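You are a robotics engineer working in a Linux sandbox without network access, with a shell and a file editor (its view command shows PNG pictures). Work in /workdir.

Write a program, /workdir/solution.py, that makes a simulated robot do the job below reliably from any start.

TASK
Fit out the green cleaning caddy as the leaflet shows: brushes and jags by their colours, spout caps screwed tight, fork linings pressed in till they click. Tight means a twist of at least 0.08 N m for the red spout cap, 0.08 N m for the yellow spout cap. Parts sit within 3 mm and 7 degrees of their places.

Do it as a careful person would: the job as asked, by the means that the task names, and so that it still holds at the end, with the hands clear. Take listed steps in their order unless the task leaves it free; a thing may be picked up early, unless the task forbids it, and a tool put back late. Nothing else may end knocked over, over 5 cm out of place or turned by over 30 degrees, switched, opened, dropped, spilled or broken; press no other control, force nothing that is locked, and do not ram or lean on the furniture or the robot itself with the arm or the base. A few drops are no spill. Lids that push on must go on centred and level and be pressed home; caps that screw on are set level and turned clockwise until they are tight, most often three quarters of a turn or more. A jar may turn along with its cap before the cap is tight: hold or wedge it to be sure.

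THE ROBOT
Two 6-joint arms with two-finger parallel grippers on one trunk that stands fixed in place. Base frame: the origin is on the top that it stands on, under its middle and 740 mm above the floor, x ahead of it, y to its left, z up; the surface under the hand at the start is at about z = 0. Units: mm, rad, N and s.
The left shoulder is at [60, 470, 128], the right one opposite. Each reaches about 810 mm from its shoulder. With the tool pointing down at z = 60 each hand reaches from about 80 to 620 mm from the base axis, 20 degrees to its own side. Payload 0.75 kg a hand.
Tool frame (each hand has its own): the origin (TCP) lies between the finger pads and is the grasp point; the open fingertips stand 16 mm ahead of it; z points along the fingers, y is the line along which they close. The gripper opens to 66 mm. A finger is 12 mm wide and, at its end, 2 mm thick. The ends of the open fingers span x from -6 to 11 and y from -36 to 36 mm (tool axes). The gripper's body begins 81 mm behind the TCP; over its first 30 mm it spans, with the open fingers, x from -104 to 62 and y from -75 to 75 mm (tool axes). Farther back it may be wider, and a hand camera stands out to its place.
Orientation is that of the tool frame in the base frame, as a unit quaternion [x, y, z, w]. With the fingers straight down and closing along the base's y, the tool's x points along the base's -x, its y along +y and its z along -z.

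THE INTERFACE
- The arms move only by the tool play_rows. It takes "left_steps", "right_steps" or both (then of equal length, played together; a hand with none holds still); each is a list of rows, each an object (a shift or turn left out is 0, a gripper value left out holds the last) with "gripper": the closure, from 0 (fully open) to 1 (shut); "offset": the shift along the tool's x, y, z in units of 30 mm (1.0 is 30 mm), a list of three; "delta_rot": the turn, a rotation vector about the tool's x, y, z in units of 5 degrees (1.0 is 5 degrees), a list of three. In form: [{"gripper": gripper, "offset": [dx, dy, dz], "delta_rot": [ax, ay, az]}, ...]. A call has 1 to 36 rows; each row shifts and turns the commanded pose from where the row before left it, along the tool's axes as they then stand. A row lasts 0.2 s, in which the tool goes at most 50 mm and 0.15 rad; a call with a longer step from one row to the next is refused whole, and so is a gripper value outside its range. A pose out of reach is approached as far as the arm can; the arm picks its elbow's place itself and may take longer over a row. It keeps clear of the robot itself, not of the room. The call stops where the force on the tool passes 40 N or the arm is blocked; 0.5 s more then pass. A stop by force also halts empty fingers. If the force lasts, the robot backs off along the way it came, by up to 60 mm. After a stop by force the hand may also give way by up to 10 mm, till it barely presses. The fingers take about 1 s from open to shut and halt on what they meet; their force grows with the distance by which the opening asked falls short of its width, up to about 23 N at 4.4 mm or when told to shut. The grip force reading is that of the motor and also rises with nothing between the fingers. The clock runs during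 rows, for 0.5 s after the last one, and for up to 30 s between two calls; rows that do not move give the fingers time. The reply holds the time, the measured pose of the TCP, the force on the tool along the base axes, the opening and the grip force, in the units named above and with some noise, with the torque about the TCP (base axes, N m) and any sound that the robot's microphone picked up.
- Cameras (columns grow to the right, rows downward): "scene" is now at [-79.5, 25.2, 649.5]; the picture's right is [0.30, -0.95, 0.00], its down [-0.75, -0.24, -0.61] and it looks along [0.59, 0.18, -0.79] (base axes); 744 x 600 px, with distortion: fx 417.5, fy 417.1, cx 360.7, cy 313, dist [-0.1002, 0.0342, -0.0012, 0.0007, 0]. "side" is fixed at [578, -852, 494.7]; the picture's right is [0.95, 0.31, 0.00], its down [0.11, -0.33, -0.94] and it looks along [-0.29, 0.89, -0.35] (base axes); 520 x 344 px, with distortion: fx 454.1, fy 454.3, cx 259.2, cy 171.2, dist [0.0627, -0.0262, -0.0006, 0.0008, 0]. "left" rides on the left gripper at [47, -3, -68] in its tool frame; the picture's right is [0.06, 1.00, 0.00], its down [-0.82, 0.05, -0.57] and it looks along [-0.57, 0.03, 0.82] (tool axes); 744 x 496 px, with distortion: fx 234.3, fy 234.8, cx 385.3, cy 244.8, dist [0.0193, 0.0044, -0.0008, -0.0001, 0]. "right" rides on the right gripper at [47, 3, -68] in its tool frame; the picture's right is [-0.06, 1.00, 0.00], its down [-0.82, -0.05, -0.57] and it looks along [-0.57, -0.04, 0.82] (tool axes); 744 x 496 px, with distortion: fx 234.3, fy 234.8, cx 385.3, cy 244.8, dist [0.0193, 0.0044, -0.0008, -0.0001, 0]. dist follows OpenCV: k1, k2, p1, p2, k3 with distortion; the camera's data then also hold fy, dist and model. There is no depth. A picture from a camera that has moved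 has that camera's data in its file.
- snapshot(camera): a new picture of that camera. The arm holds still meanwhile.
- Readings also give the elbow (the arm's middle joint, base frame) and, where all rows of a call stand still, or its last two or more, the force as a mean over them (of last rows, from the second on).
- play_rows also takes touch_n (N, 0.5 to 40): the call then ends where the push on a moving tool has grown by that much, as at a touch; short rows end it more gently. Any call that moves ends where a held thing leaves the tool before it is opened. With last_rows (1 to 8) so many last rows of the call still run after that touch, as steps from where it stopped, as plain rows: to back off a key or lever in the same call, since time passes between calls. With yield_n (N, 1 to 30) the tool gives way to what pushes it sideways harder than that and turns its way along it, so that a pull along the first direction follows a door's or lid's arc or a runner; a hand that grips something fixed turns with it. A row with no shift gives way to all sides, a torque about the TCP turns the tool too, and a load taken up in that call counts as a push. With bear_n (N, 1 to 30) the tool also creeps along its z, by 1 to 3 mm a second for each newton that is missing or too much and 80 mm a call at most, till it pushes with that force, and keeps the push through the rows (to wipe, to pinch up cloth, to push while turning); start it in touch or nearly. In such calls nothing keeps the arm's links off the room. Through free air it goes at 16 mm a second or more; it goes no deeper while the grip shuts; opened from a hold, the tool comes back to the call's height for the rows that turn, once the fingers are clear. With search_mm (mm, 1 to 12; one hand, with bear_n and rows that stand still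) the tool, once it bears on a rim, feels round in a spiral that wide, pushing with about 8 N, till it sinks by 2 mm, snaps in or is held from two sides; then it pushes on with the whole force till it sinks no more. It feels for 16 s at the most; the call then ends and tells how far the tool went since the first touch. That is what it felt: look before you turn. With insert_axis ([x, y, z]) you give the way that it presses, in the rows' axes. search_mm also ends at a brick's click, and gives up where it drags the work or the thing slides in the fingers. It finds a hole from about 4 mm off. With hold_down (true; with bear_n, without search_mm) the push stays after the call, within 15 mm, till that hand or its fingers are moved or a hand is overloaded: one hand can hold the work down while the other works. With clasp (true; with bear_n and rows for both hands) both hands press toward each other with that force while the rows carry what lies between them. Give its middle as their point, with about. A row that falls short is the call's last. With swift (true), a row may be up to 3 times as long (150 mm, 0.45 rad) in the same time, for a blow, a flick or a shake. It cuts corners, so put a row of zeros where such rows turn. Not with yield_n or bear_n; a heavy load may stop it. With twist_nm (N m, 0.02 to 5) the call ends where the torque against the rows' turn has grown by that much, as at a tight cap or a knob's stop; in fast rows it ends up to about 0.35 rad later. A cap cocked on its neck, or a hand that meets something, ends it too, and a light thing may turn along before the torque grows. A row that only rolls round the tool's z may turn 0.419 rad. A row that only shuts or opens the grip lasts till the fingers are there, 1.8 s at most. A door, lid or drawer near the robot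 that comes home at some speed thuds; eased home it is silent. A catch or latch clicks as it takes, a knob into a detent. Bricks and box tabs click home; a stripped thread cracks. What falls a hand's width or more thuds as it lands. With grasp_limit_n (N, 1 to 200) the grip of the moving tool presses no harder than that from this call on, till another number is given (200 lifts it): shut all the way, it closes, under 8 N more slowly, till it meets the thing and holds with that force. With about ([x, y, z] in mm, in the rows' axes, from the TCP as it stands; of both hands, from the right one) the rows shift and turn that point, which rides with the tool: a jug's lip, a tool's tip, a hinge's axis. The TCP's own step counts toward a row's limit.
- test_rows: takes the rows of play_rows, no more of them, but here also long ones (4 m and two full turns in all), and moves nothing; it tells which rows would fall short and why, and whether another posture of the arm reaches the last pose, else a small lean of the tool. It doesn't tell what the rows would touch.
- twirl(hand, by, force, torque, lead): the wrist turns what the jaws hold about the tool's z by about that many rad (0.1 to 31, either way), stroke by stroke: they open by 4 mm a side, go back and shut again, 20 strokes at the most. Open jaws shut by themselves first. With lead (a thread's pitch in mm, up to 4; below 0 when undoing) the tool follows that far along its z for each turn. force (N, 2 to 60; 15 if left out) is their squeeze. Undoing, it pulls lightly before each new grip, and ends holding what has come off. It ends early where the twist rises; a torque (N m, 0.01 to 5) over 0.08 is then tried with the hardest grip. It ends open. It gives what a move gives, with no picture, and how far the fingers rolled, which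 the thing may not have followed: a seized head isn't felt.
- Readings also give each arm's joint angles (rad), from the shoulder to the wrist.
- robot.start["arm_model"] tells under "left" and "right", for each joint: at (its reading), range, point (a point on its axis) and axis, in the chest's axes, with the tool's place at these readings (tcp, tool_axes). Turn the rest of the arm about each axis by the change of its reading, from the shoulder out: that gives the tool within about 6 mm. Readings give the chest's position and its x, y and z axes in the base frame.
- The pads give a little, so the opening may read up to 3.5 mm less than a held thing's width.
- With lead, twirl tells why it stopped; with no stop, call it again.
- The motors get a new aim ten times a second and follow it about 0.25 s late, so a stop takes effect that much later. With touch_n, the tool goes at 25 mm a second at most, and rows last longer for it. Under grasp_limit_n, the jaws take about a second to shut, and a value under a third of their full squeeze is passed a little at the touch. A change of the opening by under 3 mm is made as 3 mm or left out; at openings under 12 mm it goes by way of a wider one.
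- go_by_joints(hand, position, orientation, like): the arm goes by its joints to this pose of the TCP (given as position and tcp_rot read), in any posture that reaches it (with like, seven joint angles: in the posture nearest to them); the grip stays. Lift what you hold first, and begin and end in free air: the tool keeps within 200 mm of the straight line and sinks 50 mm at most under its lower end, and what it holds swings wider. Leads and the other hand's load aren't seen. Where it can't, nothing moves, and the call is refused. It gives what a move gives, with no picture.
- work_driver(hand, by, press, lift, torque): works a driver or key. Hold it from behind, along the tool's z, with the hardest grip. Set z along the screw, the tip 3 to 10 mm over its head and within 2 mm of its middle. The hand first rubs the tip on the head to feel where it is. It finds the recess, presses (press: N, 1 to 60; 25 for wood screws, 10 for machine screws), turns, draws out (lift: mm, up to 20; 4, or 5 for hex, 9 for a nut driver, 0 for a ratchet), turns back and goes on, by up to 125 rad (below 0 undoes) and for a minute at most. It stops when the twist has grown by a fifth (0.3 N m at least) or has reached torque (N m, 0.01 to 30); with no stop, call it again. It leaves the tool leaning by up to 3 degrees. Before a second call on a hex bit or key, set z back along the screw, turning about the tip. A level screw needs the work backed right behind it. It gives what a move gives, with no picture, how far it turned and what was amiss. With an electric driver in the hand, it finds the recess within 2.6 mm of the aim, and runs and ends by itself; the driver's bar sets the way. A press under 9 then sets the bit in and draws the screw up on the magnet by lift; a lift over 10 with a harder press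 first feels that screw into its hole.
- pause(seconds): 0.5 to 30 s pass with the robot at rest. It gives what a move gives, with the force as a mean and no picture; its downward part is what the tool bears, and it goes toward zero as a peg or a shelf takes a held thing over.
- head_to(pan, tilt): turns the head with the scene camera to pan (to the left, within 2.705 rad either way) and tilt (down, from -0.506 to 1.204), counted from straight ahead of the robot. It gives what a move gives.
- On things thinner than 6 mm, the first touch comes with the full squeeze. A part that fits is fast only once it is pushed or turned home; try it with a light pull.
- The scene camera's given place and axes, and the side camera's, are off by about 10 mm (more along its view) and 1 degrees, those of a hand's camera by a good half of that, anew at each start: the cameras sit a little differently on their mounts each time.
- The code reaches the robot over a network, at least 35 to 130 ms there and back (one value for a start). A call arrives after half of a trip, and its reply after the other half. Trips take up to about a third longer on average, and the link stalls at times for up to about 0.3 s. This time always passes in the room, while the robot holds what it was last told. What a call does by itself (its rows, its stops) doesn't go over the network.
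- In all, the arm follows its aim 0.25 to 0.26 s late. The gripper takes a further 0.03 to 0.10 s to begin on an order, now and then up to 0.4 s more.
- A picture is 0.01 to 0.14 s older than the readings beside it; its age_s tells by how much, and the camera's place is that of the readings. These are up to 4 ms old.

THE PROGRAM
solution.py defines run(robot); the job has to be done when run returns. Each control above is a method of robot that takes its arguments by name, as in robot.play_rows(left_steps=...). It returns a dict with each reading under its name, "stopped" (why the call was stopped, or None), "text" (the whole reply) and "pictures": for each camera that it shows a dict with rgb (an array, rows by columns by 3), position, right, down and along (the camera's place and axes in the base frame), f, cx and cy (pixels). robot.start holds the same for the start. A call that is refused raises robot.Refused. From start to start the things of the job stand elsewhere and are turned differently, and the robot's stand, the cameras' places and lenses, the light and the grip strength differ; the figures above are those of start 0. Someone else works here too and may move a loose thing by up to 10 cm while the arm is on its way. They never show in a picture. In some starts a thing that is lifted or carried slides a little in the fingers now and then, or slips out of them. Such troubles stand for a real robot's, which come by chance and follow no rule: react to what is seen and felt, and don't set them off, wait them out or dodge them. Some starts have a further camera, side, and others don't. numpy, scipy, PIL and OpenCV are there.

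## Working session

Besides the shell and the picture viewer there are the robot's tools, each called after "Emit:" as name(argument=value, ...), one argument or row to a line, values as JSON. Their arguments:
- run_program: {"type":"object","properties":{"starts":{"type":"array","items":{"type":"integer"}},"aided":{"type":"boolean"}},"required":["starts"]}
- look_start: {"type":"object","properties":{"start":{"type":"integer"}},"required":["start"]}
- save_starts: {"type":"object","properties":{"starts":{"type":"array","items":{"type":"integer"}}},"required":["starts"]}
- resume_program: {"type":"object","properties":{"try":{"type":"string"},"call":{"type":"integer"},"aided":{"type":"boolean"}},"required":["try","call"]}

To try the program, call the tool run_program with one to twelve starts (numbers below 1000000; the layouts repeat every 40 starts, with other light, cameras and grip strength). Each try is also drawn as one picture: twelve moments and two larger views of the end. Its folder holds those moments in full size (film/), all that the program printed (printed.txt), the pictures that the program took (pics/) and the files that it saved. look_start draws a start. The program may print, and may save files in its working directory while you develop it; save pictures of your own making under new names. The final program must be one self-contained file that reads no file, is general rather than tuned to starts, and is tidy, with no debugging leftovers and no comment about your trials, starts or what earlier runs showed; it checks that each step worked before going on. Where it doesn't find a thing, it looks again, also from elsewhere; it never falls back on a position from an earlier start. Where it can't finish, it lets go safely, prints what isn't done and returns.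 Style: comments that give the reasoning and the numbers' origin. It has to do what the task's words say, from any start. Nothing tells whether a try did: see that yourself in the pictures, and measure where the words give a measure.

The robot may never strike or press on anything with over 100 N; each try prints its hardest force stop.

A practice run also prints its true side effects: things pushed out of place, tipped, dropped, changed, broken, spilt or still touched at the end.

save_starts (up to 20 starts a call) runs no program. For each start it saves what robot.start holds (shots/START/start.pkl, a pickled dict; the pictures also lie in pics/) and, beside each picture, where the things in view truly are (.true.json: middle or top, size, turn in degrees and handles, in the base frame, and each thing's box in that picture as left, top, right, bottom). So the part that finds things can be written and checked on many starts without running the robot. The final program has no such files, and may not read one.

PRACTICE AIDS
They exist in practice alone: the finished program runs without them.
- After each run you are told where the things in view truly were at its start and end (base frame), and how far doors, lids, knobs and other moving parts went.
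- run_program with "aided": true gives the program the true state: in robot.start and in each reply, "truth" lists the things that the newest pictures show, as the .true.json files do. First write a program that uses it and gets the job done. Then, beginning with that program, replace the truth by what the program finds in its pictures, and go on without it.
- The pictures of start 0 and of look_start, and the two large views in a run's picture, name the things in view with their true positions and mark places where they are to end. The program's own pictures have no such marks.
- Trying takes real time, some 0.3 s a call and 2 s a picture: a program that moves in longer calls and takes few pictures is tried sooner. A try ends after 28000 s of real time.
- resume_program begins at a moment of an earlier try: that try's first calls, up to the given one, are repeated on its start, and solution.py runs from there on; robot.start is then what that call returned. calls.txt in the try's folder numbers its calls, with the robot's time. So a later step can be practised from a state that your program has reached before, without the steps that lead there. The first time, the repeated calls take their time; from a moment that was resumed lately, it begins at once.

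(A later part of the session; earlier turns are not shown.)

```bash
cd /workdir; cat src/45_models.py src/47_kinds.py src/40_hand.py
```

```text
# ======================================================================================
# The shapes of the job, fitted to close pictures from the hand cameras. A part's origin is
# the middle of its foot and its z points up when it is in its place.
# ======================================================================================

MAT = 12.0  # the mat's top over the table
DECK = 42.0  # the caddy's deck over the table
END_TOP, PIN_TOP = 62.1, 62.5  # the tops of the caddy's two end blocks and of the guide's pin


def caddy_shape():
    """The caddy in its own frame: origin on the table under its middle, y along it, label at -x."""
    pieces = [box((-72, 72), (-150, 150), (MAT, DECK), "green"), lathe([(2.7, DECK), (2.7, PIN_TOP)], "pale", (42, 45), 12)]
    marks = [rectangle((-32, 75), (57.2, 106.2), DECK), rectangle((-30, -102), (35.2, 35.2), DECK),
             rectangle((38, -40), (45.2, 45.2), DECK), ring(25.6, DECK, (-36, -28), 48), ring(4.4, DECK, (42, 105), 16)]
    for side in (1, -1):
        pieces.append(box((-74.6, 74.6), (145.2 * side, 178.6 * side), (MAT, END_TOP), "green", bevel=2.5))
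        pieces.append(box((71.7 * side, 74.9 * side), (-150, 150), (MAT, 48.9), "green"))
        marks.append(rectangle((0, 162 * side), (70.8, 16.8), END_TOP))
    return Solid(pieces, [Mark(points, EZ) for points in marks], rounded=True)


def block_shape():
    bands = (("blue", -52.5, -17.5), ("yellow", -17.5, 17.5), ("red", 17.5, 52.5))
    marks = [Mark(ring(2.75, 40, (x, y), 12), EZ) for x in (-15, 15) for y in (-35, 0, 35)]
    for y in (-17.5, 17.5):
        marks += [Mark([(-28, y, z), (28, y, z)], EZ * (z - 20)) for z in (0, 40)]
        marks += [Mark([(x, y, 0), (x, y, 40)], EX * x) for x in (-28, 28)]
    return Solid([box((-28, 28), ys, (0, 40), colour) for colour, *ys in bands], marks)


def tin_shape():
    return Solid([lathe([(25, 0), (25, 22)], "pale", sides=36), lathe([(25.1, 22), (25.1, 30)], "blue", sides=36)],
                 [Mark(ring(19.5, 30, sides=36), EZ, "pale")] +
                 [Mark(ring(25.1, 22, sides=36)[[k - 1, k]], rot_z((k - 0.5) * np.pi / 18)[:3, 0]) for k in range(36)])


def guide_shape():
    return Solid([lathe([(8.85, 0), (9.45, 4), (9.85, 11.9), (4.55, 30)], "brass")],
                 [Mark(ring(3.1, 30, sides=16), EZ, "black"), Mark(ring(3.1, 0, sides=16), -EZ, "black")])


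def bottle_shape(colour, half, shoulder, top, label_half, bands):
    """A square bottle with the same bands (colour, from, to) on all four sides."""
    marks = [Mark(ring(7.8, top), EZ)]
    for quarter in range(4):
        R = rot_z(quarter * np.pi / 2)
        for band, low, high in bands:
            corners = [(half, -label_half, low), (half, label_half, low), (half, label_half, high), (half, -label_half, high)]
            marks.append(Mark(apply(R, corners), R[:3, 0], band))
    return Solid([box((-half, half), (-half, half), (0, shoulder), colour, bevel=3.2),
                  lathe([(9.7, shoulder - 1), (9.7, top)], colour)], marks, rounded=True)


def cap_shape(colour):
    return Solid([lathe([(13.45, 0), (13.45, 17.4)], colour), lathe([(7, 17.4), (3.9, 23)], colour, sides=16),
                  lathe([(3.9, 23), (1.95, 40)], colour, sides=12)], [Mark(ring(11, 0), -EZ)])


def rod_shape(colour, neck, neck_top, head, head_top, tip, metal):
    """A jag or a brush: a stem, a coloured collar, a neck and a head."""
    return Solid([lathe([(2.3, 0), (2.3, 14)], "brass", sides=12), lathe([(4.5, 14), (4.5, 25.7)], colour, sides=16),
                  lathe([(neck, 25.7), (neck, neck_top)], "brass", sides=8),
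                  lathe([(head, neck_top), (head, head_top), (0.5, tip)], metal, sides=16)], spacing=1.5)


def handle_shape():
    return Solid([lathe([(3.9, 0), (3.9, 21.2)], "brass", sides=12), lathe([(7.9, 21.2), (8.9, 29.6), (8.4, 41)], "walnut"),
                  lathe([(8.4, 41), (12, 62), (12, 97), (8, 110)], "walnut")])


def fork_shape():
    def plate(*corners):
        return prism([(side * x, z) for x, z in corners for side in (1, -1)], (-8, 8), "black")
    horns = [box((25.9 * side, 42 * side), (-8, 8), (107.7, 140), "black") for side in (1, -1)]
    return Solid([plate((35, 0), (35, 45.5), (26.9, 70)), plate((26.9, 70), (42, 100), (42, 107.7))] + horns)


def lining_shape():
    pieces = []
    for side in (1, -1):
        half = [(0, 8.6), (25.1 * side, 8.6), (25.1 * side, 43.2), (19.1 * side, 43.2), (0, 19.1)]
        pieces += [prism(half, (-12.5, 12.5), "orange"), box((-25.1, 25.1), (9 * side, 12.5 * side), (0, 8.6), "orange")]
    return Solid(pieces)


def leaflet_shape(ys):
    return Solid([prism([(198, 0), (204, 0), (367, 266), (361, 266)], ys)])


CADDY = caddy_shape()
# What stands fast round the caddy, in the caddy's frame: what things may rest on, and the rest.
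TABLE = Solid([box((-420, 440), (-1300, 432), (-60, 0))])
MAT_SHAPE = Solid([box((-113.4, 194), (-429, 428), (0, MAT))])
RACK_SOCKETS = [(145, y, 18.5) for y in range(-140, 141, 56)]  # where the foot of a part in a holder stands
FORK_SOCKETS, HANDLE_SOCKET = [(135, 235, 15), (135, 305, 15)], (100, -395, 16)
HOLDERS = [Solid([box((134, 156), (-160, 160), (0, 31.5))]), Solid([box((87, 114), (-408.5, -382), (0, 38))]),
           Solid([box((x - 44.5, x + 44.5), (y - 16, y + 16), (0, 38)) for x, y, _ in FORK_SOCKETS])]
LEAFLETS = [leaflet_shape((-215, 215)), leaflet_shape((-1100, -620))]
OTHER_KIT = Solid([box((-120, 200), (-1200, -442), (0, MAT)), box((-110, 190), (-1200, -477), (MAT, 110))])
WALLS = Solid([box((-700, 600), (453, 600), (-50, 900)), box((495, 600), (-1300, 600), (-50, 900))])
UNSEEN = Solid([box((-330, 440), (-470, 432), (0, 100)), box((85, 185), (217, 323), (0, 160)), box((81, 120), (-414, -376), (0, 130))])
# The robot's own head post and the feet of its arms, in the base frame, with the berth that it gives them.
ROBOT_PARTS = [Solid([lathe([(55, 0), (55, 100)], sides=12),
                      Piece(np.vstack([ring(28, 100, sides=12), ring(28, 700, (-90, 0), 12)]))])]
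ROBOT_PARTS += [Solid([lathe([(108, 0), (108, 22)], at=shoulder[:2], sides=12), lathe([(88, 22), (78, 180)], at=shoulder[:2], sides=12)])
                for shoulder in SHOULDER.values()]
# ======================================================================================
# The kinds of part: how they can lie, how they can be held, and where each one belongs
# ======================================================================================

ROUND = 24  # a round part counts as having this many equal turns
UPRIGHT, ON_SIDE, UPSIDE_DOWN, FLAT = np.eye(4), rot_y(90 * DEG), rot_y(180 * DEG), rot_x(90 * DEG)

# The pads meet a part at `point`, closing along `axis`. `pad` is the spot of the pads that
# lies there, in the tool's frame; they carry best at their middle, 6 mm from their ends.
Pinch = collections.namedtuple("Pinch", "point axis width cost pad", defaults=(0.0, (3, 0, 10)))


class Kind:
    """`rests` are the ways it may be found, and `parks` those in which it is safe to put it down.

    `key` is the colour that gives it away; it may stand `sunk` deep in one of the holders' `sockets`.
    """

    def __init__(self, name, solid, symmetry, key, parks, rests, pinches, sockets=(), sunk=0.0, spare=22.0):
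        self.name, self.solid, self.key, self.sockets, self.sunk, self.spare = name, solid, key, sockets, sunk, spare
        self.parks, self.rests, self.pinches = parks, parks + rests, pinches
        self.turns = np.array([rot_z(2 * np.pi * k / symmetry) for k in range(symmetry)])

    def yawed(self, rest):
        """The rest at every 15 degrees of yaw that makes a difference."""
        count = ROUND // len(self.turns) if abs(rest[2, 2]) > 0.99 else ROUND
        return [rot_z(2 * np.pi * k / ROUND) @ rest for k in range(count)]

    def laid(self, orientation, xy, level):
        """The pose with this orientation that has its middle over xy and rests on a level."""
        middle = apply(orientation, self.solid.centre)
        foot = apply(orientation, self.solid.corners)[:, 2].min()
        return shift(xy[0] - middle[0], xy[1] - middle[1], level - foot) @ orientation

    def spun_like(self, pose, other):
        """The pose turned about the part's own axis, as far as its symmetry allows, to be most like another."""
        M, pitch = pose[:3, :3].T @ other[:3, :3], 2 * np.pi / len(self.turns)
        angle = np.arctan2(M[1, 0] - M[0, 1], M[0, 0] + M[1, 1])
        return pose @ rot_z(angle if len(self.turns) == ROUND else round(angle / pitch) * pitch)

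    def key_area(self):
        """The key colour's area in a picture: on average a body shows a quarter of its surface."""
        keyed = self.solid.skin[2] == COLOURS.index(self.key)
        return keyed.sum() / 600 * sum(piece.hull.area for piece in self.solid.pieces) / 4

    def key_heights(self):
        """How high over its support the key colour may show; heights close together count as one."""
        points, _, colours = self.solid.skin
        keyed = points[colours == COLOURS.index(self.key)]
        heights = sorted(np.percentile(apply(self.laid(rest, (0, 0), 0), keyed)[:, 2], 65) for rest in self.rests)
        return heights[:1] + heights[-1:] if heights[-1] - heights[0] > 20 else [np.mean(heights)]

    def grasps(self):
        """Pinches from every 15 degrees round the closing line that leave the hand clear of the part."""
        grasps = []
        for pinch in self.pinches:
            across = turn(swing(EY, pinch.axis)) @ DOWN
            flips = (0, np.pi) if len(self.turns) == 1 or pinch.axis[2] else (0,)  # else a turn of the part does it
            tools = np.array([shift(*pinch.point) @ across @ rot_y(lean) @ rot_z(flip) @ inv(shift(*pinch.pad))
                              for lean in np.arange(24) * 15 * DEG for flip in flips])
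            clear = gripper(pinch.width + 4).gaps(tools, [(self.solid, np.eye(4))], 5) > 0.7
            grasps += [Grasp(tool, pinch) for tool in tools[clear]]
        return grasps


Grasp = collections.namedtuple("Grasp", "tool pinch")  # the tool's pose in the part's frame


def bottle_kind(name, colour, key, half, shoulder, top, label_half, bands):
    pinches = [Pinch((0, 0, shoulder * 0.5), EY, 2 * half), Pinch((0, 0, shoulder * 0.75), EY, 2 * half, 0.2),
               Pinch((0, 0, 12), EY, 2 * half, 2.0), Pinch((0, 0, shoulder - 8), EY, 2 * half, 1.5)]
    pinches += [Pinch((0, 0, top - 6), rot_z(angle * DEG)[:3, 1], 19.4, 3.0) for angle in (0, 30, 60)]
    return Kind(name, bottle_shape(colour, half, shoulder, top, label_half, bands), 4, key, [UPRIGHT, ON_SIDE], [], pinches)


def cap_kind(colour):
    # The second pinch has the cap on the tool's own axis, so that a roll of the wrist screws it.
    pinches = [Pinch((0, 0, 9), EY, 26.7), Pinch((0, 0, 10), EY, 26.7, 0.1, (0, 0, 10))]
    return Kind(colour + " cap", cap_shape(colour), ROUND, colour, [UPRIGHT, ON_SIDE], [rot_y(117 * DEG)], pinches)


def rod_kind(colour, name, head, solid):
    pinches = [Pinch((0, 0, 21.5), EY, 9.0, 0.0, (3, 0, 12)), Pinch((0, 0, 45), EY, 2 * head, 2.0, (3, 0, 13))]
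    return Kind(f"{colour} {name}", solid, ROUND, colour, [rot_y(88 * DEG)], [], pinches, RACK_SOCKETS, 14, spare=14)


BLOCK = Kind("tip block", block_shape(), 1, "yellow", [UPRIGHT, FLAT, inv(FLAT)], [ON_SIDE, inv(ON_SIDE), UPSIDE_DOWN],
             [Pinch((0, 0, 26), EX, 56), Pinch((0, 0, 20), EX, 56, 0.3), Pinch((0, 0, 20), EZ, 40, 0.3),
              Pinch((0, 26, 26), EX, 56, 4.0), Pinch((0, -26, 26), EX, 56, 4.0)])
GUIDE = Kind("brass guide", guide_shape(), ROUND, "brass", [UPRIGHT, rot_y(102 * DEG)], [rot_y(87 * DEG)],
             [Pinch((0, 0, 11), EY, 19.6), Pinch((0, 0, 14), EY, 19.6, 2.0, (3, 0, 14))])
TIN = Kind("patch tin", tin_shape(), ROUND, "blue", [UPRIGHT, ON_SIDE], [UPSIDE_DOWN],
           [Pinch((0, 0, 23), EY, 50.2), Pinch((0, 0, 15), EY, 50, 0.2)])
JAGS = {colour: rod_kind(colour, "jag", head, rod_shape(colour, 2, 36.4, head, 53, 57, "brass"))
        for colour, head in (("red", 2.5), ("yellow", 3.2), ("blue", 4.4))}
BRUSHES = {colour: rod_kind(colour, "brush", head, rod_shape(colour, 0.9, 32, head, 73.5, 75, "copper"))
           for colour, head in (("red", 2.7), ("yellow", 3.5), ("blue", 4.3))}
SOLVENT = bottle_kind("solvent bottle", "brown", "brown", 22, 72.8, 86, 17, (("pale", 30.8, 49.9), ("red", 49.9, 56)))
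OIL = bottle_kind("oil bottle", "pale", "yellow", 17, 66.3, 80, 13, (("yellow", 46.8, 51.5),))
RED_CAP, YELLOW_CAP = cap_kind("red"), cap_kind("yellow")
HANDLE = Kind("rod handle", handle_shape(), ROUND, "walnut", [ON_SIDE], [],
              [Pinch((0, 0, 69), EY, 24), Pinch((0, 0, 85), EY, 24, 0.6)], [HANDLE_SOCKET], 22)
FORK = Kind("fork", fork_shape(), 2, "black", [FLAT], [UPRIGHT],
            [Pinch((0, 0, z), EY, 16, (z - 62) / 40) for z in (62, 76, 90)] + [Pinch((0, 0, 70), EX, 54, 1.0)],
            FORK_SOCKETS, 23)
LINING = Kind("fork lining", lining_shape(), 2, "orange", [UPRIGHT, FLAT], [ON_SIDE, UPSIDE_DOWN],
              [Pinch((0, 0, 14), EY, 25), Pinch((0, 0, 21), EX, 50.2), Pinch((0, 0, 32), EX, 50.2, 0.6)])

# A place is a pose in its host's frame. The host is the caddy (None) or the part in an earlier
# place, and `depth` is how far the part travels in it.
Place = collections.namedtuple("Place", "name kind host pose depth fix", defaults=(None,))


def leaflet():
    """The places in the leaflet's order."""
    yield Place("tip block", BLOCK, None, shift(-32, 75, DECK - 20), 20)
    yield Place("brass guide", GUIDE, None, shift(42, 45, DECK), PIN_TOP - DECK)
    yield Place("patch tin", TIN, None, shift(-36, -28, DECK - 14), 14)
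    for row, kinds in ((-15, JAGS), (15, BRUSHES)):
        for y, colour in ((35, "red"), (0, "yellow"), (-35, "blue")):
            yield Place(kinds[colour].name, kinds[colour], "tip block", shift(row, y, 26.2), 13.8)
    yield Place("solvent bottle", SOLVENT, None, shift(38, -40, DECK - 24), 24)
    yield Place("oil bottle", OIL, None, shift(-30, -102, DECK - 24), 24)
    yield Place("red cap", RED_CAP, "solvent bottle", shift(0, 0, 76), 10, "screw")
    yield Place("yellow cap", YELLOW_CAP, "oil bottle", shift(0, 0, 70), 10, "screw")
    yield Place("rod handle", HANDLE, None, shift(42, 105, DECK - 22), 22)
    for name, y in (("left fork", 162), ("right fork", -162)):
        yield Place(name, FORK, None, shift(0, y, END_TOP - 42), 42)
    for side in ("left", "right"):
        yield Place(side + " lining", LINING, side + " fork", shift(0, 0, 100), 31.4, "click")
# ======================================================================================
# The gripper's shape, measured in the hand cameras' pictures (tool frame)
# ======================================================================================

FULL_OPENING = 66.0


class Setback(Exception):
    """A step did not come off; the job looks again and has another go at it."""


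def finger_lines(width):
    """Stretches of the fingers' outline as their own camera sees it, y counted out from the pad."""
    stretches = [((14.56, 15.5, -15), (8.38, 1.8, 16), -0.45, 0.93), ((8.04, 0, 16.08), (-1.56, 0, 16.19), 0.15, 0.85),
                 ((-1.56, 0, 16.19), (-21.69, 5.56, -40), 0.05, 1.1), ((-8.89, 19.85, -30), (-0.15, 9.75, -5), -0.2, 0.2),
                 ((3.11, 1.87, -5), (10.19, 6.34, -43.7), 0.65, 0.93)]
    marks = []
    for side in (1, -1):
        for a, b, *ends in stretches:
            points = np.add(a, np.outer(ends[::side], np.subtract(b, a))) + (0, width / 2, 0)
            marks.append(Mark(points * (1, side, 1), (0.57, 0, -0.82)))
    return Solid([box((0, 1), (0, 1), (-300, -299))], marks, spacing=1.0)


@functools.lru_cache(maxsize=None)
def fingers(width):
    """Both fingers, a little generous, for what they hide in a picture."""
    blade = [(9, 0, 17), (-2, 0, 17), (9, 2.5, 17), (-2, 2.5, 17), (22, 25, -45), (26, 5, -45), (-24, 5, -45), (-22, 25, -45)]
    root = list(itertools.product((-26, 30), (5, 32), (-40, -66)))
    return Solid([Piece(np.add(corners, (0, width / 2, 0)) * (1, side, 1))
                  for corners in (blade, root) for side in (1, -1)], spacing=50)


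@functools.lru_cache(maxsize=None)
def gripper(width):
    """The whole hand up to the wrist. Its body is given 3 mm more than it has, its fingers none."""
    blade = [(8.5, 0, 16), (-2, 0, 16), (8.5, 2.3, 16), (-2, 2.3, 16), (23, 27, -45), (29, 6, -45), (-24, 6, -45), (-21, 27, -45)]
    root = list(itertools.product((-24, 29), (6, 28), (-45, -70)))
    jaws = [Piece(np.add(corners, (0, width / 2, 0)) * (1, side, 1)) for corners in (blade, root) for side in (1, -1)]
    rail, motor = box((-24, 28), (-78, 78), (-67, -103)), box((-60, 25), (-23, 23), (-82, -165))
    cameras = [box((25, 66), (-10, 10), (-66, -95)), box((-115, -57), (-28, 28), (-89, -141))]
    return Solid(jaws + [rail, motor, box((-40, 40), (-40, 40), (-150, -240))] + cameras)
```

```bash
cd /workdir; cat src/50_arms.py src/70_planning.py
```

```text
# ======================================================================================
# One arm: its readings, its moves and its camera
# ======================================================================================


def pose_of(position, quaternion):
    T = shift(*position)
    T[:3, :3] = Rotation.from_quat(quaternion).as_matrix()
    return T


def eased(count):
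    """Fractions of a move, row by row, that start and end gently."""
    speeds = np.minimum(np.minimum(np.arange(count), np.arange(count)[::-1]) + 1.0, 3)
    return np.cumsum(speeds) / speeds.sum()


class Arm:
    """Poses and joint angles handed to an Arm are true ones: it allows for the errors of its readings."""

    ROW_MM, ROW_RAD = 44.0, 0.13  # within a row's limits, with room for the lead
    MOST_ROWS = 36

    def __init__(self, robot, hand):
        self.robot, self.hand = robot, hand
        self.set_errors(np.zeros(14))
        self.bias = np.zeros(6)  # the lead that this arm has turned out to need beyond lead()
        self.held, self.grip, self.pinch = None, None, None  # the part in the fingers, its pose in the tool's frame, and how
        self.adrift = True  # the motors' aim is not known exactly
        self.sounds = ""  # what the microphone has picked up during this arm's calls
        self.barred = []  # joint angles that the robot has refused to take
        self.read(robot.start)
        self.aim = forward(hand, self.q)
        self.told_mount = inv(self.aim) @ View(robot.start["pictures"][hand]).camera
        self.mount, self.mounted = self.told_mount, False

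    def read(self, reply):
        """Takes the readings; the pose's digits sharpen the joint angles, which come in mrad."""
        self.reply = reply
        q = np.delete(reply[self.hand + "_joint angles"], 2) * JOINT_SIGNS[self.hand]
        told = pose_of(reply[self.hand + "_position"], reply[self.hand + "_tcp_rot"])
        weight = 0.0003 / np.array([0.08] * 3 + [0.0006] * 3)
        J = jacobian(self.hand, q) * weight[:, None]
        self.q = q + np.linalg.solve(J.T @ J + np.eye(6), J.T @ (difference(told, forward(self.hand, q)) * weight))
        self.width = reply[self.hand + "_grip_width"]
        self.force = np.array(reply[self.hand + "_contact_force"])

    def set_errors(self, errors):
        """The joints' zero errors, the shift and tilt of the arm's foot, and the shift of its hand."""
        foot = shift(*SHOULDER[self.hand])
        self.offset, self.base, self.tip = errors[:6], foot @ step(np.r_[errors[6:11], 0]) @ inv(foot), shift(*errors[11:])
        self.trim = np.eye(4)  # what is left of the errors in the posture of the latest picture

    def forward(self, joints):
        return self.base @ forward(self.hand, joints) @ self.tip @ self.trim

    def inverse(self, tool):
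        return inverse(self.hand, inv(self.base) @ tool @ inv(self.tip @ self.trim))

    @property
    def joints(self):
        return self.q + self.offset

    @property
    def tool(self):
        return self.forward(self.joints)

    def camera(self, q):
        return self.forward(q + self.offset) @ self.mount

    def call(self, control, **arguments):
        reply = getattr(self.robot, control)(**arguments)
        self.read(reply)
        self.sounds += reply.get("heard") or ""
        if reply["stopped"] or "out of reach" in reply["text"]:
            self.aim, self.adrift = forward(self.hand, self.q), True  # a stop leaves the arm aiming about where it is
        return reply

    def rows(self, rows, **options):
        return self.call("play_rows", **{self.hand + "_steps": rows}, **options)

    def play(self, aims, still=0, **options):
        """Takes the motors' aim through these poses; returns the last reply."""
        rows, passed, start = [], [], self.aim
        for aim in aims:
            v = unstep(inv(self.aim) @ aim)
            count = int(max(np.linalg.norm(v[:3]) / 49, np.linalg.norm(v[3:]) / 0.148)) + 1
            for k in range(count):
                row = unstep(inv(step(v * k / count)) @ step(v * (k + 1) / count))
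                rows.append({"offset": (row[:3] / 30).tolist(), "delta_rot": (row[3:] / (5 * DEG)).tolist()})
            passed += [aim] * count
            self.aim = aim
        passed += [self.aim] * still
        rows += [{} for _ in range(still)]
        for first in range(0, len(rows), self.MOST_ROWS):
            batch = rows[first:first + self.MOST_ROWS]
            # A row that falls short would put all later rows off course, so longer moves are tested first.
            verdict = self.robot.test_rows(**{self.hand + "_steps": batch})["text"] if len(batch) > 4 else ""
            if "fall short" in verdict:
                note("SHORT", verdict)  # DEV
                self.barred.append(inverse(self.hand, passed[first + int(re.search(r"row (\d+)", verdict).group(1)) - 1]) + self.offset)
                self.aim, self.adrift = passed[first - 1] if first else start, True
                raise Setback("the arm can't go that way")
            reply = self.rows(batch, **options)
            if reply["stopped"]:
                break
        return reply

    def follow(self, path, learn=0.4, **options):
        """Moves through true joint angles, one set a row, and takes a share of its miss into the bias."""
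        aims, last, heading = [], self.joints, np.zeros(6)
        for q in path:
            heading = np.clip(heading + (q - last) / 0.002, -1, 1)
            aims.append(forward(self.hand, q - self.offset + lead(q, heading) + self.bias))
            last = q
        reply = self.play(aims, **options)
        if not reply["stopped"]:
            self.bias = np.clip(self.bias + learn * np.clip(last - self.joints, -0.012, 0.012), -0.03, 0.03)
        return reply

    def paced(self, path, row_mm):
        """Joint angles row by row along a finely given path."""
        tools = forward(self.hand, path)
        turned = np.einsum("nij,nij->n", tools[1:, :3, :3], tools[:-1, :3, :3])
        cost = np.maximum(np.linalg.norm(np.diff(tools[:, :3, 3], axis=0), axis=1) / row_mm,
                          np.arccos(np.clip((turned - 1) / 2, -1, 1)) / (self.ROW_RAD * min(1, row_mm / 15)))
        run = np.r_[0, np.cumsum(cost + 1e-9)]
        count = int(np.ceil(run[-1] + min(2, run[-1])))
        return np.array([np.interp(eased(count) * run[-1], run, joint) for joint in path.T]).T

    def line(self, target, row_mm=20.0, **options):
        """Moves the tool straight to a pose."""
        here = self.tool
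        way = difference(target, here)
        path = self.inverse(np.array([nudged(here, way * s) for s in np.linspace(0, 1, 25)]))
        if np.isnan(path).any():
            raise Setback("a pose is out of reach")
        return self.follow(self.paced(path, row_mm), **options)

    def travel(self, stops):
        """Moves through sets of joint angles, easing off at each."""
        legs = [self.paced(np.linspace(a, b, 30), self.ROW_MM) for a, b in zip(stops, stops[1:])]
        return self.follow(np.vstack(legs))

    def settle(self, target, within=1.0, point=(0, 0, 0), tries=4):
        """Repeats a short move until a point of the tool has come that close to where it belongs."""
        for _ in range(tries):
            if np.linalg.norm(apply(self.tool, point) - apply(target, point)) < within:
                return
            self.follow([self.inverse(target)], still=1)

    def approach(self, target, touch_n):
        """Moves straight to a pose among other things, gently, with a pause to correct the aim."""
        way = difference(target, self.tool)
        reply = self.line(nudged(target, -way * min(1, 8 / np.linalg.norm(way[:3]))), 5, touch_n=touch_n)
        return reply if reply["stopped"] else self.line(target, 3, touch_n=touch_n)

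    def dip(self, point, spot, depth, touch_n):
        """Lowers a point of the tool through a spot and so much further, truer than a plain move does.

        A joint sticks and then slips by some 5 mrad, which is a millimetre or two at the tool. So
        the waist and the elbow swing in from one side until they happen to stop right. Then they
        stay stuck, and the shoulder alone, which is about level with the tool, lowers it.
        """
        for swings_left in range(7, -1, -1):
            here = apply(self.tool, point)
            levers = np.array([apply(self.forward(self.joints + change), point) - here for change in np.eye(3, 6) / 1000]).T * 1000
            move = np.r_[np.linalg.solve(levers, spot - here), 0, 0, 0]
            off = np.abs(move) * (np.linalg.norm(levers[:, 0]), 0, 280, 0, 0, 0) > 0.3  # 280 mm: the elbow's height
            note("    swing", move[[0, 2]] * (np.linalg.norm(levers[:, 0]), 280), "%.1f" % (here - spot)[2])  # DEV
            if not (off.any() and swings_left):
                break
            q = self.joints + move * off
            self.follow([q - 0.01 * off, q], learn=0.6, still=1)
        down = np.eye(6)[1] * (move[1] - depth / levers[2, 1])
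        return self.follow(np.linspace(self.joints, self.joints + down, 7)[1:], learn=0, touch_n=touch_n)

    def press(self, force, **options):
        """Bears straight down, whichever way the tool leans."""
        reply = self.rows([{}] * 6, bear_n=force, insert_axis=(-self.tool[2, :3]).tolist(), **options)
        self.adrift = True
        return reply

    def anchor(self):
        """Has the arm stay where it is, pushing on nothing. Rows only add to the aim, so it drifts after stops."""
        self.aim, self.adrift = forward(self.hand, self.q + lead(self.q, 0) + self.bias), False
        self.call("go_by_joints", hand=self.hand, position=self.aim[:3, 3].tolist(),
                  orientation=Rotation.from_matrix(self.aim[:3, :3]).as_quat().tolist(),
                  like=np.insert(self.q * JOINT_SIGNS[self.hand], 2, 0).tolist())

    def open_to(self, width, **options):
        return self.rows([{"gripper": float(np.clip(1 - width / FULL_OPENING, 0, 1))}], **options)

    def look(self):
        """A picture from the hand's camera, placed where that camera truly is."""
        view = View(self.robot.snapshot(camera=self.hand)["pictures"][self.hand])
        q = inverse(self.hand, view.camera @ inv(self.told_mount))
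        if np.abs(q - self.q).max() < 0.05:
            self.q = q  # the picture's pose is newer and finer than the last readings
        self.trim = np.eye(4)
        view.arm, view.q, view.camera = self, self.q, self.camera(self.q)
        view.blockers = [(fingers(round(self.width)), inv(self.mount))]
        return view

    def calibrate_mount(self, view):
        """Finds how the camera sits on the hand from the outline of the open fingers."""
        solid = finger_lines(FULL_OPENING)
        view.camera, view.blockers = self.told_mount, []
        outline = Outline(view, solid, np.eye(4), limit=80)
        brightness = np.log(cv2.GaussianBlur(view.rgb.astype(np.float32).mean(2), (0, 0), 1.5) + 10)
        points, best = apply(inv(view.camera), outline.points), np.zeros(3)
        for pitch, count in (((2, 2, 3), 8), ((0.7, 0.7, 1), 3)):
            grid = best + np.array(list(itertools.product(range(-count, count + 1), repeat=3))) * pitch
            uv = view.pixels(points - grid[:, None])
            inner, outer = (view.sample(uv + side * outline.across, brightness) for side in (4, -4))
            best = grid[np.clip(inner - outer, -0.7, 0.7).mean(1).argmin()]  # dark inside, light outside
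        view.camera = camera = view.camera @ shift(*best)
        fit = Fit([view], solid, lambda x: camera @ step(x) @ inv(camera), [3] * 3 + [0.01] * 3, reaches=(8, 6, 4, 3))
        note("mount", "%.2f" % fit.support, unstep(inv(self.told_mount) @ inv(fit.pose) @ camera))  # DEV
        if fit.support > 0.55:
            self.mount, self.mounted = inv(fit.pose) @ camera, True
        view.camera, view.blockers = self.tool @ self.mount, [(fingers(round(self.width)), inv(self.mount))]
# ======================================================================================
# Planning: where to look from, how to get there, and which grasps take a part to its place
# ======================================================================================

STANDOFF = 45.0  # the fingers come at a part, and leave it, along their own axis from this far


def posture_cost(arm, tools):
    """Zero for easy postures; it rises toward full stretch, a tight fold and a straight wrist."""
    q = arm.inverse(tools)
    with np.errstate(invalid="ignore"):
        usable = in_range(arm.hand, q, 0.07) & (q[..., 2] > 0.42) & (q[..., 2] < 2.85) & (np.abs(q[..., 3]) < 2.2) & (q[..., 4] > 0.3)
    cost = 3 * np.maximum(0, np.abs(q[..., 2] - 1.65) - 0.75) + 3 * np.maximum(0, 0.6 - q[..., 4])
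    return np.where(usable, cost, np.inf)


def arm_gaps(world, arm, q):
    """How far the elbow and the forearm, as balls of 45 mm radius, keep from the room and from barred postures."""
    elbow, wrist, _ = chain(arm.hand, q)
    bulge = elbow + 65 * unit(elbow - wrist)  # the upper arm stands out behind the elbow
    balls = apply(arm.base, np.linspace(bulge, wrist, 5).reshape(-1, 3))
    gaps = np.min([solid.distance(apply(inv(pose), balls)) for solid, pose in world.room()], axis=0)
    barred = [300 * np.abs(q - refused).max(1) - 25 for refused in arm.barred]
    return np.min([gaps.reshape(5, -1).min(0) - 45] + barred, axis=0)


def within_reach(hand, tool):
    """The pose, drawn in toward the shoulder if the arm would have to stretch out for it."""
    wrist = tool[:3, 3] - HAND * tool[:3, 2] - SHOULDER[hand]
    out = np.hypot(*wrist[:2])
    most = np.sqrt(max(580 ** 2 - wrist[2] ** 2, 1))
    return shift(*(wrist[:2] * min(0, most / out - 1))) @ tool


def route(world, arm, target, body, without=()):
    """Joint angles to pass through so that the body gets to the target well clear of everything.

    The stops to choose from are a few ways out of each end, up and back, and then random ones.
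    The shortest route through them is tested, its first blocked leg struck out, and so on. Near
    its ends, a route may be as tight as those ends are. If it can, it also passes above all that
    may have been moved since it was last seen.
    """
    obstacles, wanted = world.hazards(without), 14.0 if world.surveyed else 25.0
    ends = np.array([arm.joints, arm.inverse(target)])
    if np.isnan(ends).any():
        raise Setback("a pose is out of reach")
    end_tools = arm.forward(ends)
    end_gaps = body.gaps(end_tools, obstacles, wanted)
    end_needs = np.minimum(0.7 * end_gaps, end_gaps - 1)
    levers = np.array([450, 450, 400, 300, 300, 120])  # mm that the hand moves per rad of each joint

    def lowest(tools):
        return (tools[:, 2, :3] @ body.corners.T).min(1) + tools[:, 2, 3]

    def clear(q, slack):
        tools = arm.forward(q)
        from_ends = (np.abs(tools[:, None, :3] - end_tools[:, :3]) @ (100, 100, 100, 1)).sum(2)
        need = np.minimum(wanted - slack, (end_needs + (0.08 - 0.006 * slack) * from_ends).min(1))
        climbed = lowest(end_tools) - 8 + 0.7 * np.maximum(0, np.linalg.norm(tools[:, None, :2, 3] - end_tools[:, :2, 3], axis=2) - 20)
        high = (slack > 0) | (lowest(tools) > np.minimum(110, climbed.min(1)))
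        return high & (np.minimum(body.gaps(tools, obstacles, wanted), arm_gaps(world, arm, q)) >= need)

    def usable(q):
        q = q[in_range(arm.hand, q, 0.05) & (q[:, 2] > 0.35) & (q[:, 4] > 0.25)]
        return q[clear(q, 0.1)] if len(q) else q

    ways_out = [within_reach(arm.hand, shift(0, 0, up) @ tool @ shift(0, 0, -back)) for tool in end_tools
                for up, back in ((35, 0), (0, 50), (80, 0), (30, 110), (140, 0), (210, 30))]
    ways_out = arm.inverse(np.array(ways_out))
    ways_out[:, 4] = np.minimum(ways_out[:, 4], JOINT_RANGE[arm.hand][4, 1] - 0.1)
    stops, random = np.vstack([ends, usable(ways_out)]), np.random.default_rng(0)
    for slack in (0, 0.1, 0.1, 3, 6, 9):
        lengths = np.abs((stops[:, None] - stops) * levers).max(2)
        weights, passed = lengths + 30, set()
        for _ in range(25 + len(stops)):
            before = dijkstra(weights, indices=1, return_predecessors=True)[1]
            if before[0] < 0:
                break
            path = [0]
            while path[-1] != 1:
                path.append(before[path[-1]])
            for a, b in sorted(set(zip(path, path[1:])) - passed, key=min):
                if not clear(np.linspace(stops[a], stops[b], int(lengths[a, b] / 14) + 2), slack).all():
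                    weights[a, b] = weights[b, a] = np.inf
                    break
                passed.add((a, b))
            else:
                return list(stops[path])
        mixed = np.take_along_axis(stops, random.integers(len(stops), size=(40, 6)), 0)
        stops = np.vstack([stops, usable(mixed + random.normal(size=(40, 6)) * 70 / levers)[:14]])
    raise Setback("there is no clear way")


def viewpoints(world, arm, target, distance, without=()):
    """Clear poses that have the target that far ahead of the open fingers, with their costs and eyes."""
    leans = [np.zeros(3)] + [rot_z(k * np.pi / 4)[:3, 0] * lean * DEG for k in range(8) for lean in (22, 45)]
    tools = np.array([shift(*target) @ turn(lean) @ rot_z(k * np.pi / 4) @ DOWN @ shift(0.2 * distance, 0, -distance)
                      for lean in leans for k in range(8)])
    costs = posture_cost(arm, tools) + 1.5 * (1 + tools[:, 2, 2])
    tools, costs = tools[np.isfinite(costs)], costs[np.isfinite(costs)]
    if not len(tools):
        return []
    q, eyes = arm.inverse(tools), (tools @ arm.mount)[:, :3, 3]
    costs += 0.25 * np.abs(q - arm.joints).max(1)
    clear = np.minimum(gripper(FULL_OPENING).gaps(tools, world.hazards(), 30), arm_gaps(world, arm, q)) > 26
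    probes = np.add(target, np.vstack([np.eye(3), -np.eye(3)[:2]]) * 8)
    others = world.things(without) + world.room()
    return [(cost + 4 * (1 - in_sight(eye, probes, others, 0).mean()), tool, eye)
            for cost, tool, eye in zip(costs[clear], tools[clear], eyes[clear])]


Pick = collections.namedtuple("Pick", "cost arm grasp tool opening twisted")


class Plan:
    """The cheapest chain of grasps from wherever a part lies to its place.

    The left arm does the fitting, since only it can stand upright over all of the caddy. A part
    beyond its reach, or lying so that no one grasp suits both ends, is first put down on a free
    spot. With no place given, any free spot will do.
    """

    EXTRA_MOVE = 3.5
    RELEASE = 10.0  # how much wider than the part the fingers open to let go

    def __init__(self, world, arms, part, place=None, goal=None):
        self.world, self.arms, self.part, self.kind, self.place, self.goal = world, arms, part, part.kind, place, goal
        self.origin = part.middle
        self.shunned = []  # tool poses that have been tried in vain
        self.to_goal = self.fitting_costs(self.kind.grasps)[0]

    def holds(self, poses, grasps, tilt):
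        """Tool poses, from above and with the closing line near level, and their pose, grasp and turn."""
        turned, held = poses[:, None] @ self.kind.turns, np.array([grasp.tool for grasp in grasps])
        up = np.einsum("ptj,gjk->pgtk", turned[..., 2, :3], held[:, :3, :3])  # the vertical in the tool's axes
        p, g, t = np.nonzero((up[..., 2] < -0.45) & (np.abs(up[..., 1]) < tilt))
        return turned[p, t] @ held[g], p, g, t

    def tool_costs(self, arm, tools, openings, rise, without=()):
        """The cost of each pose with the way to it along the fingers and the way up from it."""
        back, up = tools @ shift(0, 0, -STANDOFF), shift(0, 0, rise) @ tools
        costs = posture_cost(arm, np.array([tools, back, up])).max(0) + 1.2 * (1 + tools[:, 2, 2]) + 3 * tools[:, 2, 1] ** 2
        gaps = np.where(np.isfinite(costs), 12.0, 0.0)
        if gaps.any():
            gaps[gaps > 0] = np.minimum(12, arm_gaps(self.world, arm, arm.inverse(tools[gaps > 0])))
        things = self.world.things([self.part, *without]) + self.world.room()
        # The fingers may come closer to the ground than to other things: a touch does no harm.
        checks = (tools, self.world.ground(), 3.5), (tools, things, 1), ((tools + back) / 2, things, 0), (back, things, 0), (up, things, 0)
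        for opening in np.unique(openings):
            for poses, obstacles, bonus in checks:
                alive = (gaps > 2.5) & (openings == opening)
                gaps[alive] = np.minimum(gaps[alive], gripper(opening).gaps(poses[alive], obstacles, 12) + bonus)
        return np.where(gaps > 2.5, costs + ((12 - gaps) / 6) ** 2, np.inf)

    def costs(self, hand, poses, grasps, rise, tilt):
        """What it costs to put the part at each pose by each grasp, and its best symmetric turn there."""
        tools, p, g, t = self.holds(poses, grasps, tilt)
        openings = np.array([min(FULL_OPENING, grasp.pinch.width + self.RELEASE) for grasp in grasps])
        costs = np.full((len(poses), len(grasps), len(self.kind.turns)), np.inf)
        costs[p, g, t] = self.tool_costs(self.arms[hand], tools, openings[g], rise)
        return costs.min(2), costs.argmin(2)

    def fitting_costs(self, grasps):
        if self.place is None:
            return np.full(len(grasps), np.inf), None
        (costs,), (turns,) = self.costs("left", self.goal[None], grasps, self.place.depth + 12, 0.4)
        for k, grasp in enumerate(grasps):
            lean = angle_between(grasp.tool[:3, 2], -EZ)
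            blind = max(0, grasp.tool[2, 0])  # the foot leans away from the camera, behind the part
            blind += self.kind.solid.distance((grasp.tool @ self.arms["left"].mount)[:3, 3]) < 20  # the part covers the lens
            costs[k] += grasp.pinch.cost + lean + 2 * blind
            if self.place.fix == "screw" and (lean > 6 * DEG or grasp.pinch.pad[0] != 0):
                costs[k] = np.inf
        return costs, turns

    def spots(self):
        """A few free, level spots: some that both arms reach easily, and some near the part."""
        xy = np.mgrid[90:480:20, -220:660:20].reshape(2, -1).T.astype(float)
        radius = self.kind.solid.radius
        rim = ring(radius + 10, 0, sides=8)[:, :2]
        levels = self.world.level((xy[:, None] + np.r_[rim, rim * 0.5]).reshape(-1, 2)).reshape(len(xy), -1)
        level = levels.max(1)
        on_table = TABLE.distance(apply(inv(self.world.caddy), np.c_[xy, np.zeros(len(xy))]) * (1.2, 1.2, 0) - 30 * EZ) < 0
        good = (levels.min(1) > level - 0.5) & (level > -1) & (level < MAT + 1) & on_table
        xy, level = xy[good], level[good]
        free = np.min([solid.distance(apply(inv(pose), np.c_[xy, level + 15]))
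                       for solid, pose in self.world.things([self.part]) + self.world.room()], axis=0) - radius
        reach = np.array([np.linalg.norm(xy - SHOULDER[hand][:2], axis=1) for hand in HANDS])
        crowding = np.where(free > 12, 3 * np.maximum(0, 70 - free), np.inf)
        near = 0.3 * np.linalg.norm(xy - self.origin[:2], axis=1) + 2 * np.maximum(0, np.abs(reach[0] - 370) - 110)
        spots = []
        for cost, count in ((2 * reach.max(0) + crowding, 3), (near + crowding, 2)):
            for _ in range(count):
                for taken, _ in spots:
                    cost = np.where(np.linalg.norm(xy - taken, axis=1) < 60, np.inf, cost)
                if np.isfinite(cost).any():
                    spots.append((xy[cost.argmin()], level[cost.argmin()]))
        return spots

    def parking(self):
        """Poses to put the part down in, the cost from each on, and the cost from each grasp on."""
        poses = np.array([self.kind.laid(orientation, *spot) for spot in self.spots()
                          for park in self.kind.parks for orientation in self.kind.yawed(park)]).reshape(-1, 4, 4)
        pinches = np.array([grasp.pinch.cost for grasp in self.kind.grasps])
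        costs = {hand: self.costs(hand, poses, self.kind.grasps, 20, 0.2)[0] + pinches / 2 for hand in HANDS}
        onward = {"left": self.to_goal, "right": np.full(len(pinches), np.inf)}
        values = self.EXTRA_MOVE * (poses[:, 2, 2] < 0.9)
        for _ in range(4 if self.place else 1):  # a part upside down and out of reach takes that many moves
            if self.place:
                values = self.EXTRA_MOVE + np.min([(costs[hand] + onward[hand]).min(1) for hand in HANDS], axis=0)
            onward = {hand: np.minimum(onward[hand], (costs[hand] + values[:, None]).min(0, initial=np.inf)) for hand in HANDS}
        return poses, values, onward

    def picks(self, twist, spare, extra, without):
        """The ways to take the part with the jaws that much wider than it, and turned about the vertical."""
        pose, grasps = self.part.pose, self.kind.grasps
        tools, _, g, _ = self.holds(pose[None], grasps, 0.75)
        pivots = tools @ shift(3, 0, 10)
        tools = rot_z(twist) @ tools
        tools[:, :3, 3] += (pivots - rot_z(twist) @ pivots)[:, :3, 3]
        openings = np.array([min(FULL_OPENING, grasp.pinch.width + spare) for grasp in grasps])[g]
        for opening in np.unique(openings) if twist else ():
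            blocked = (openings == opening) & (gripper(opening).gaps(tools, [(self.kind.solid, pose)], 3) < 2.5)
            tools, g, openings = tools[~blocked], g[~blocked], openings[~blocked]
        for arm in self.arms.values():
            costs = self.tool_costs(arm, tools, openings, self.world.sunk(self.part) + 18, without) + extra
            for k in np.flatnonzero(np.isfinite(costs)):
                cost = costs[k] + grasps[g[k]].pinch.cost / 2 + 0.08 * abs(arm.inverse(tools[k])[5])
                cost += 2.0 * sum(tools[k, :3, :3].ravel() @ tried[:3, :3].ravel() > 2.8 for tried in self.shunned)
                yield g[k], Pick(cost, arm, grasps[g[k]], tools[k], openings[k], twist != 0)

    def pick(self, keep=None, without=()):
        """The best way to take the part from where it is now, or None; `keep` is the way under way.

        Where it is tight the jaws open less, or come askew and swing the part round as they shut.
        """
        variants = [(0, self.kind.spare, 0), (0, 9, 0.8)]
        if self.world.sunk(self.part) < MAT + 1:
            variants += [(sign * twist * DEG, 36, twist / 10) for twist in (15, 30) for sign in (1, -1)]
        best, best_cost = None, np.inf
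        for variant in variants:
            if best_cost < variant[2] + self.to_goal.min():
                break
            for k, pick in sorted(self.picks(*variant, without), key=lambda pair: pair[1].cost + self.to_goal[pair[0]]):
                cost = pick.cost - 1.0 * (keep is not None and pick.tool[:3, :3].ravel() @ keep.tool[:3, :3].ravel() > 2.95)
                onward = self.to_goal[k] if pick.arm.hand == "left" else np.inf
                if self.place is None or min(cost + onward, best_cost) > cost + self.EXTRA_MOVE + self.to_goal.min():
                    onward = self.parking[2][pick.arm.hand][k]
                if cost + onward < best_cost:
                    best, best_cost = pick, cost + onward
        return best and best._replace(cost=best_cost)

    def hindrance(self):
        """A loose neighbour that has to be moved aside before the part can be taken, if that helps."""
        loose = [part for part in self.world.parts if part is not self.part and part.pose is not None and part.place is None
                 and self.world.sunk(part) < MAT + 1 and np.linalg.norm(part.middle - self.part.middle) < 150]
        loose.sort(key=lambda part: np.linalg.norm(part.middle - self.part.middle))
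        for group in [[part] for part in loose] + [loose] * (len(loose) > 1):
            if self.pick(without=group):
                return group[0]
        return None

    def destination(self, arm, grasp, may_fit=True):
        """Where to take the part, held as it is: (pose, whether that is its place)."""
        (fitting,), turns = self.fitting_costs([grasp]) if arm.hand == "left" and may_fit else ([np.inf], None)
        if not fitting <= self.EXTRA_MOVE + self.to_goal.min() < np.inf:
            poses, values, _ = self.parking
            costs, parked_turns = self.costs(arm.hand, poses, [grasp], 20, 0.35)
            totals = costs[:, 0] + np.minimum(values, 100)
            if totals.min(initial=np.inf) < fitting:
                k = totals.argmin()
                return poses[k] @ self.kind.turns[parked_turns[k, 0]], False
        if not np.isfinite(fitting):
            raise Setback(f"there is nowhere to put the {self.kind.name}")
        return self.goal @ self.kind.turns[turns[0]], True
```

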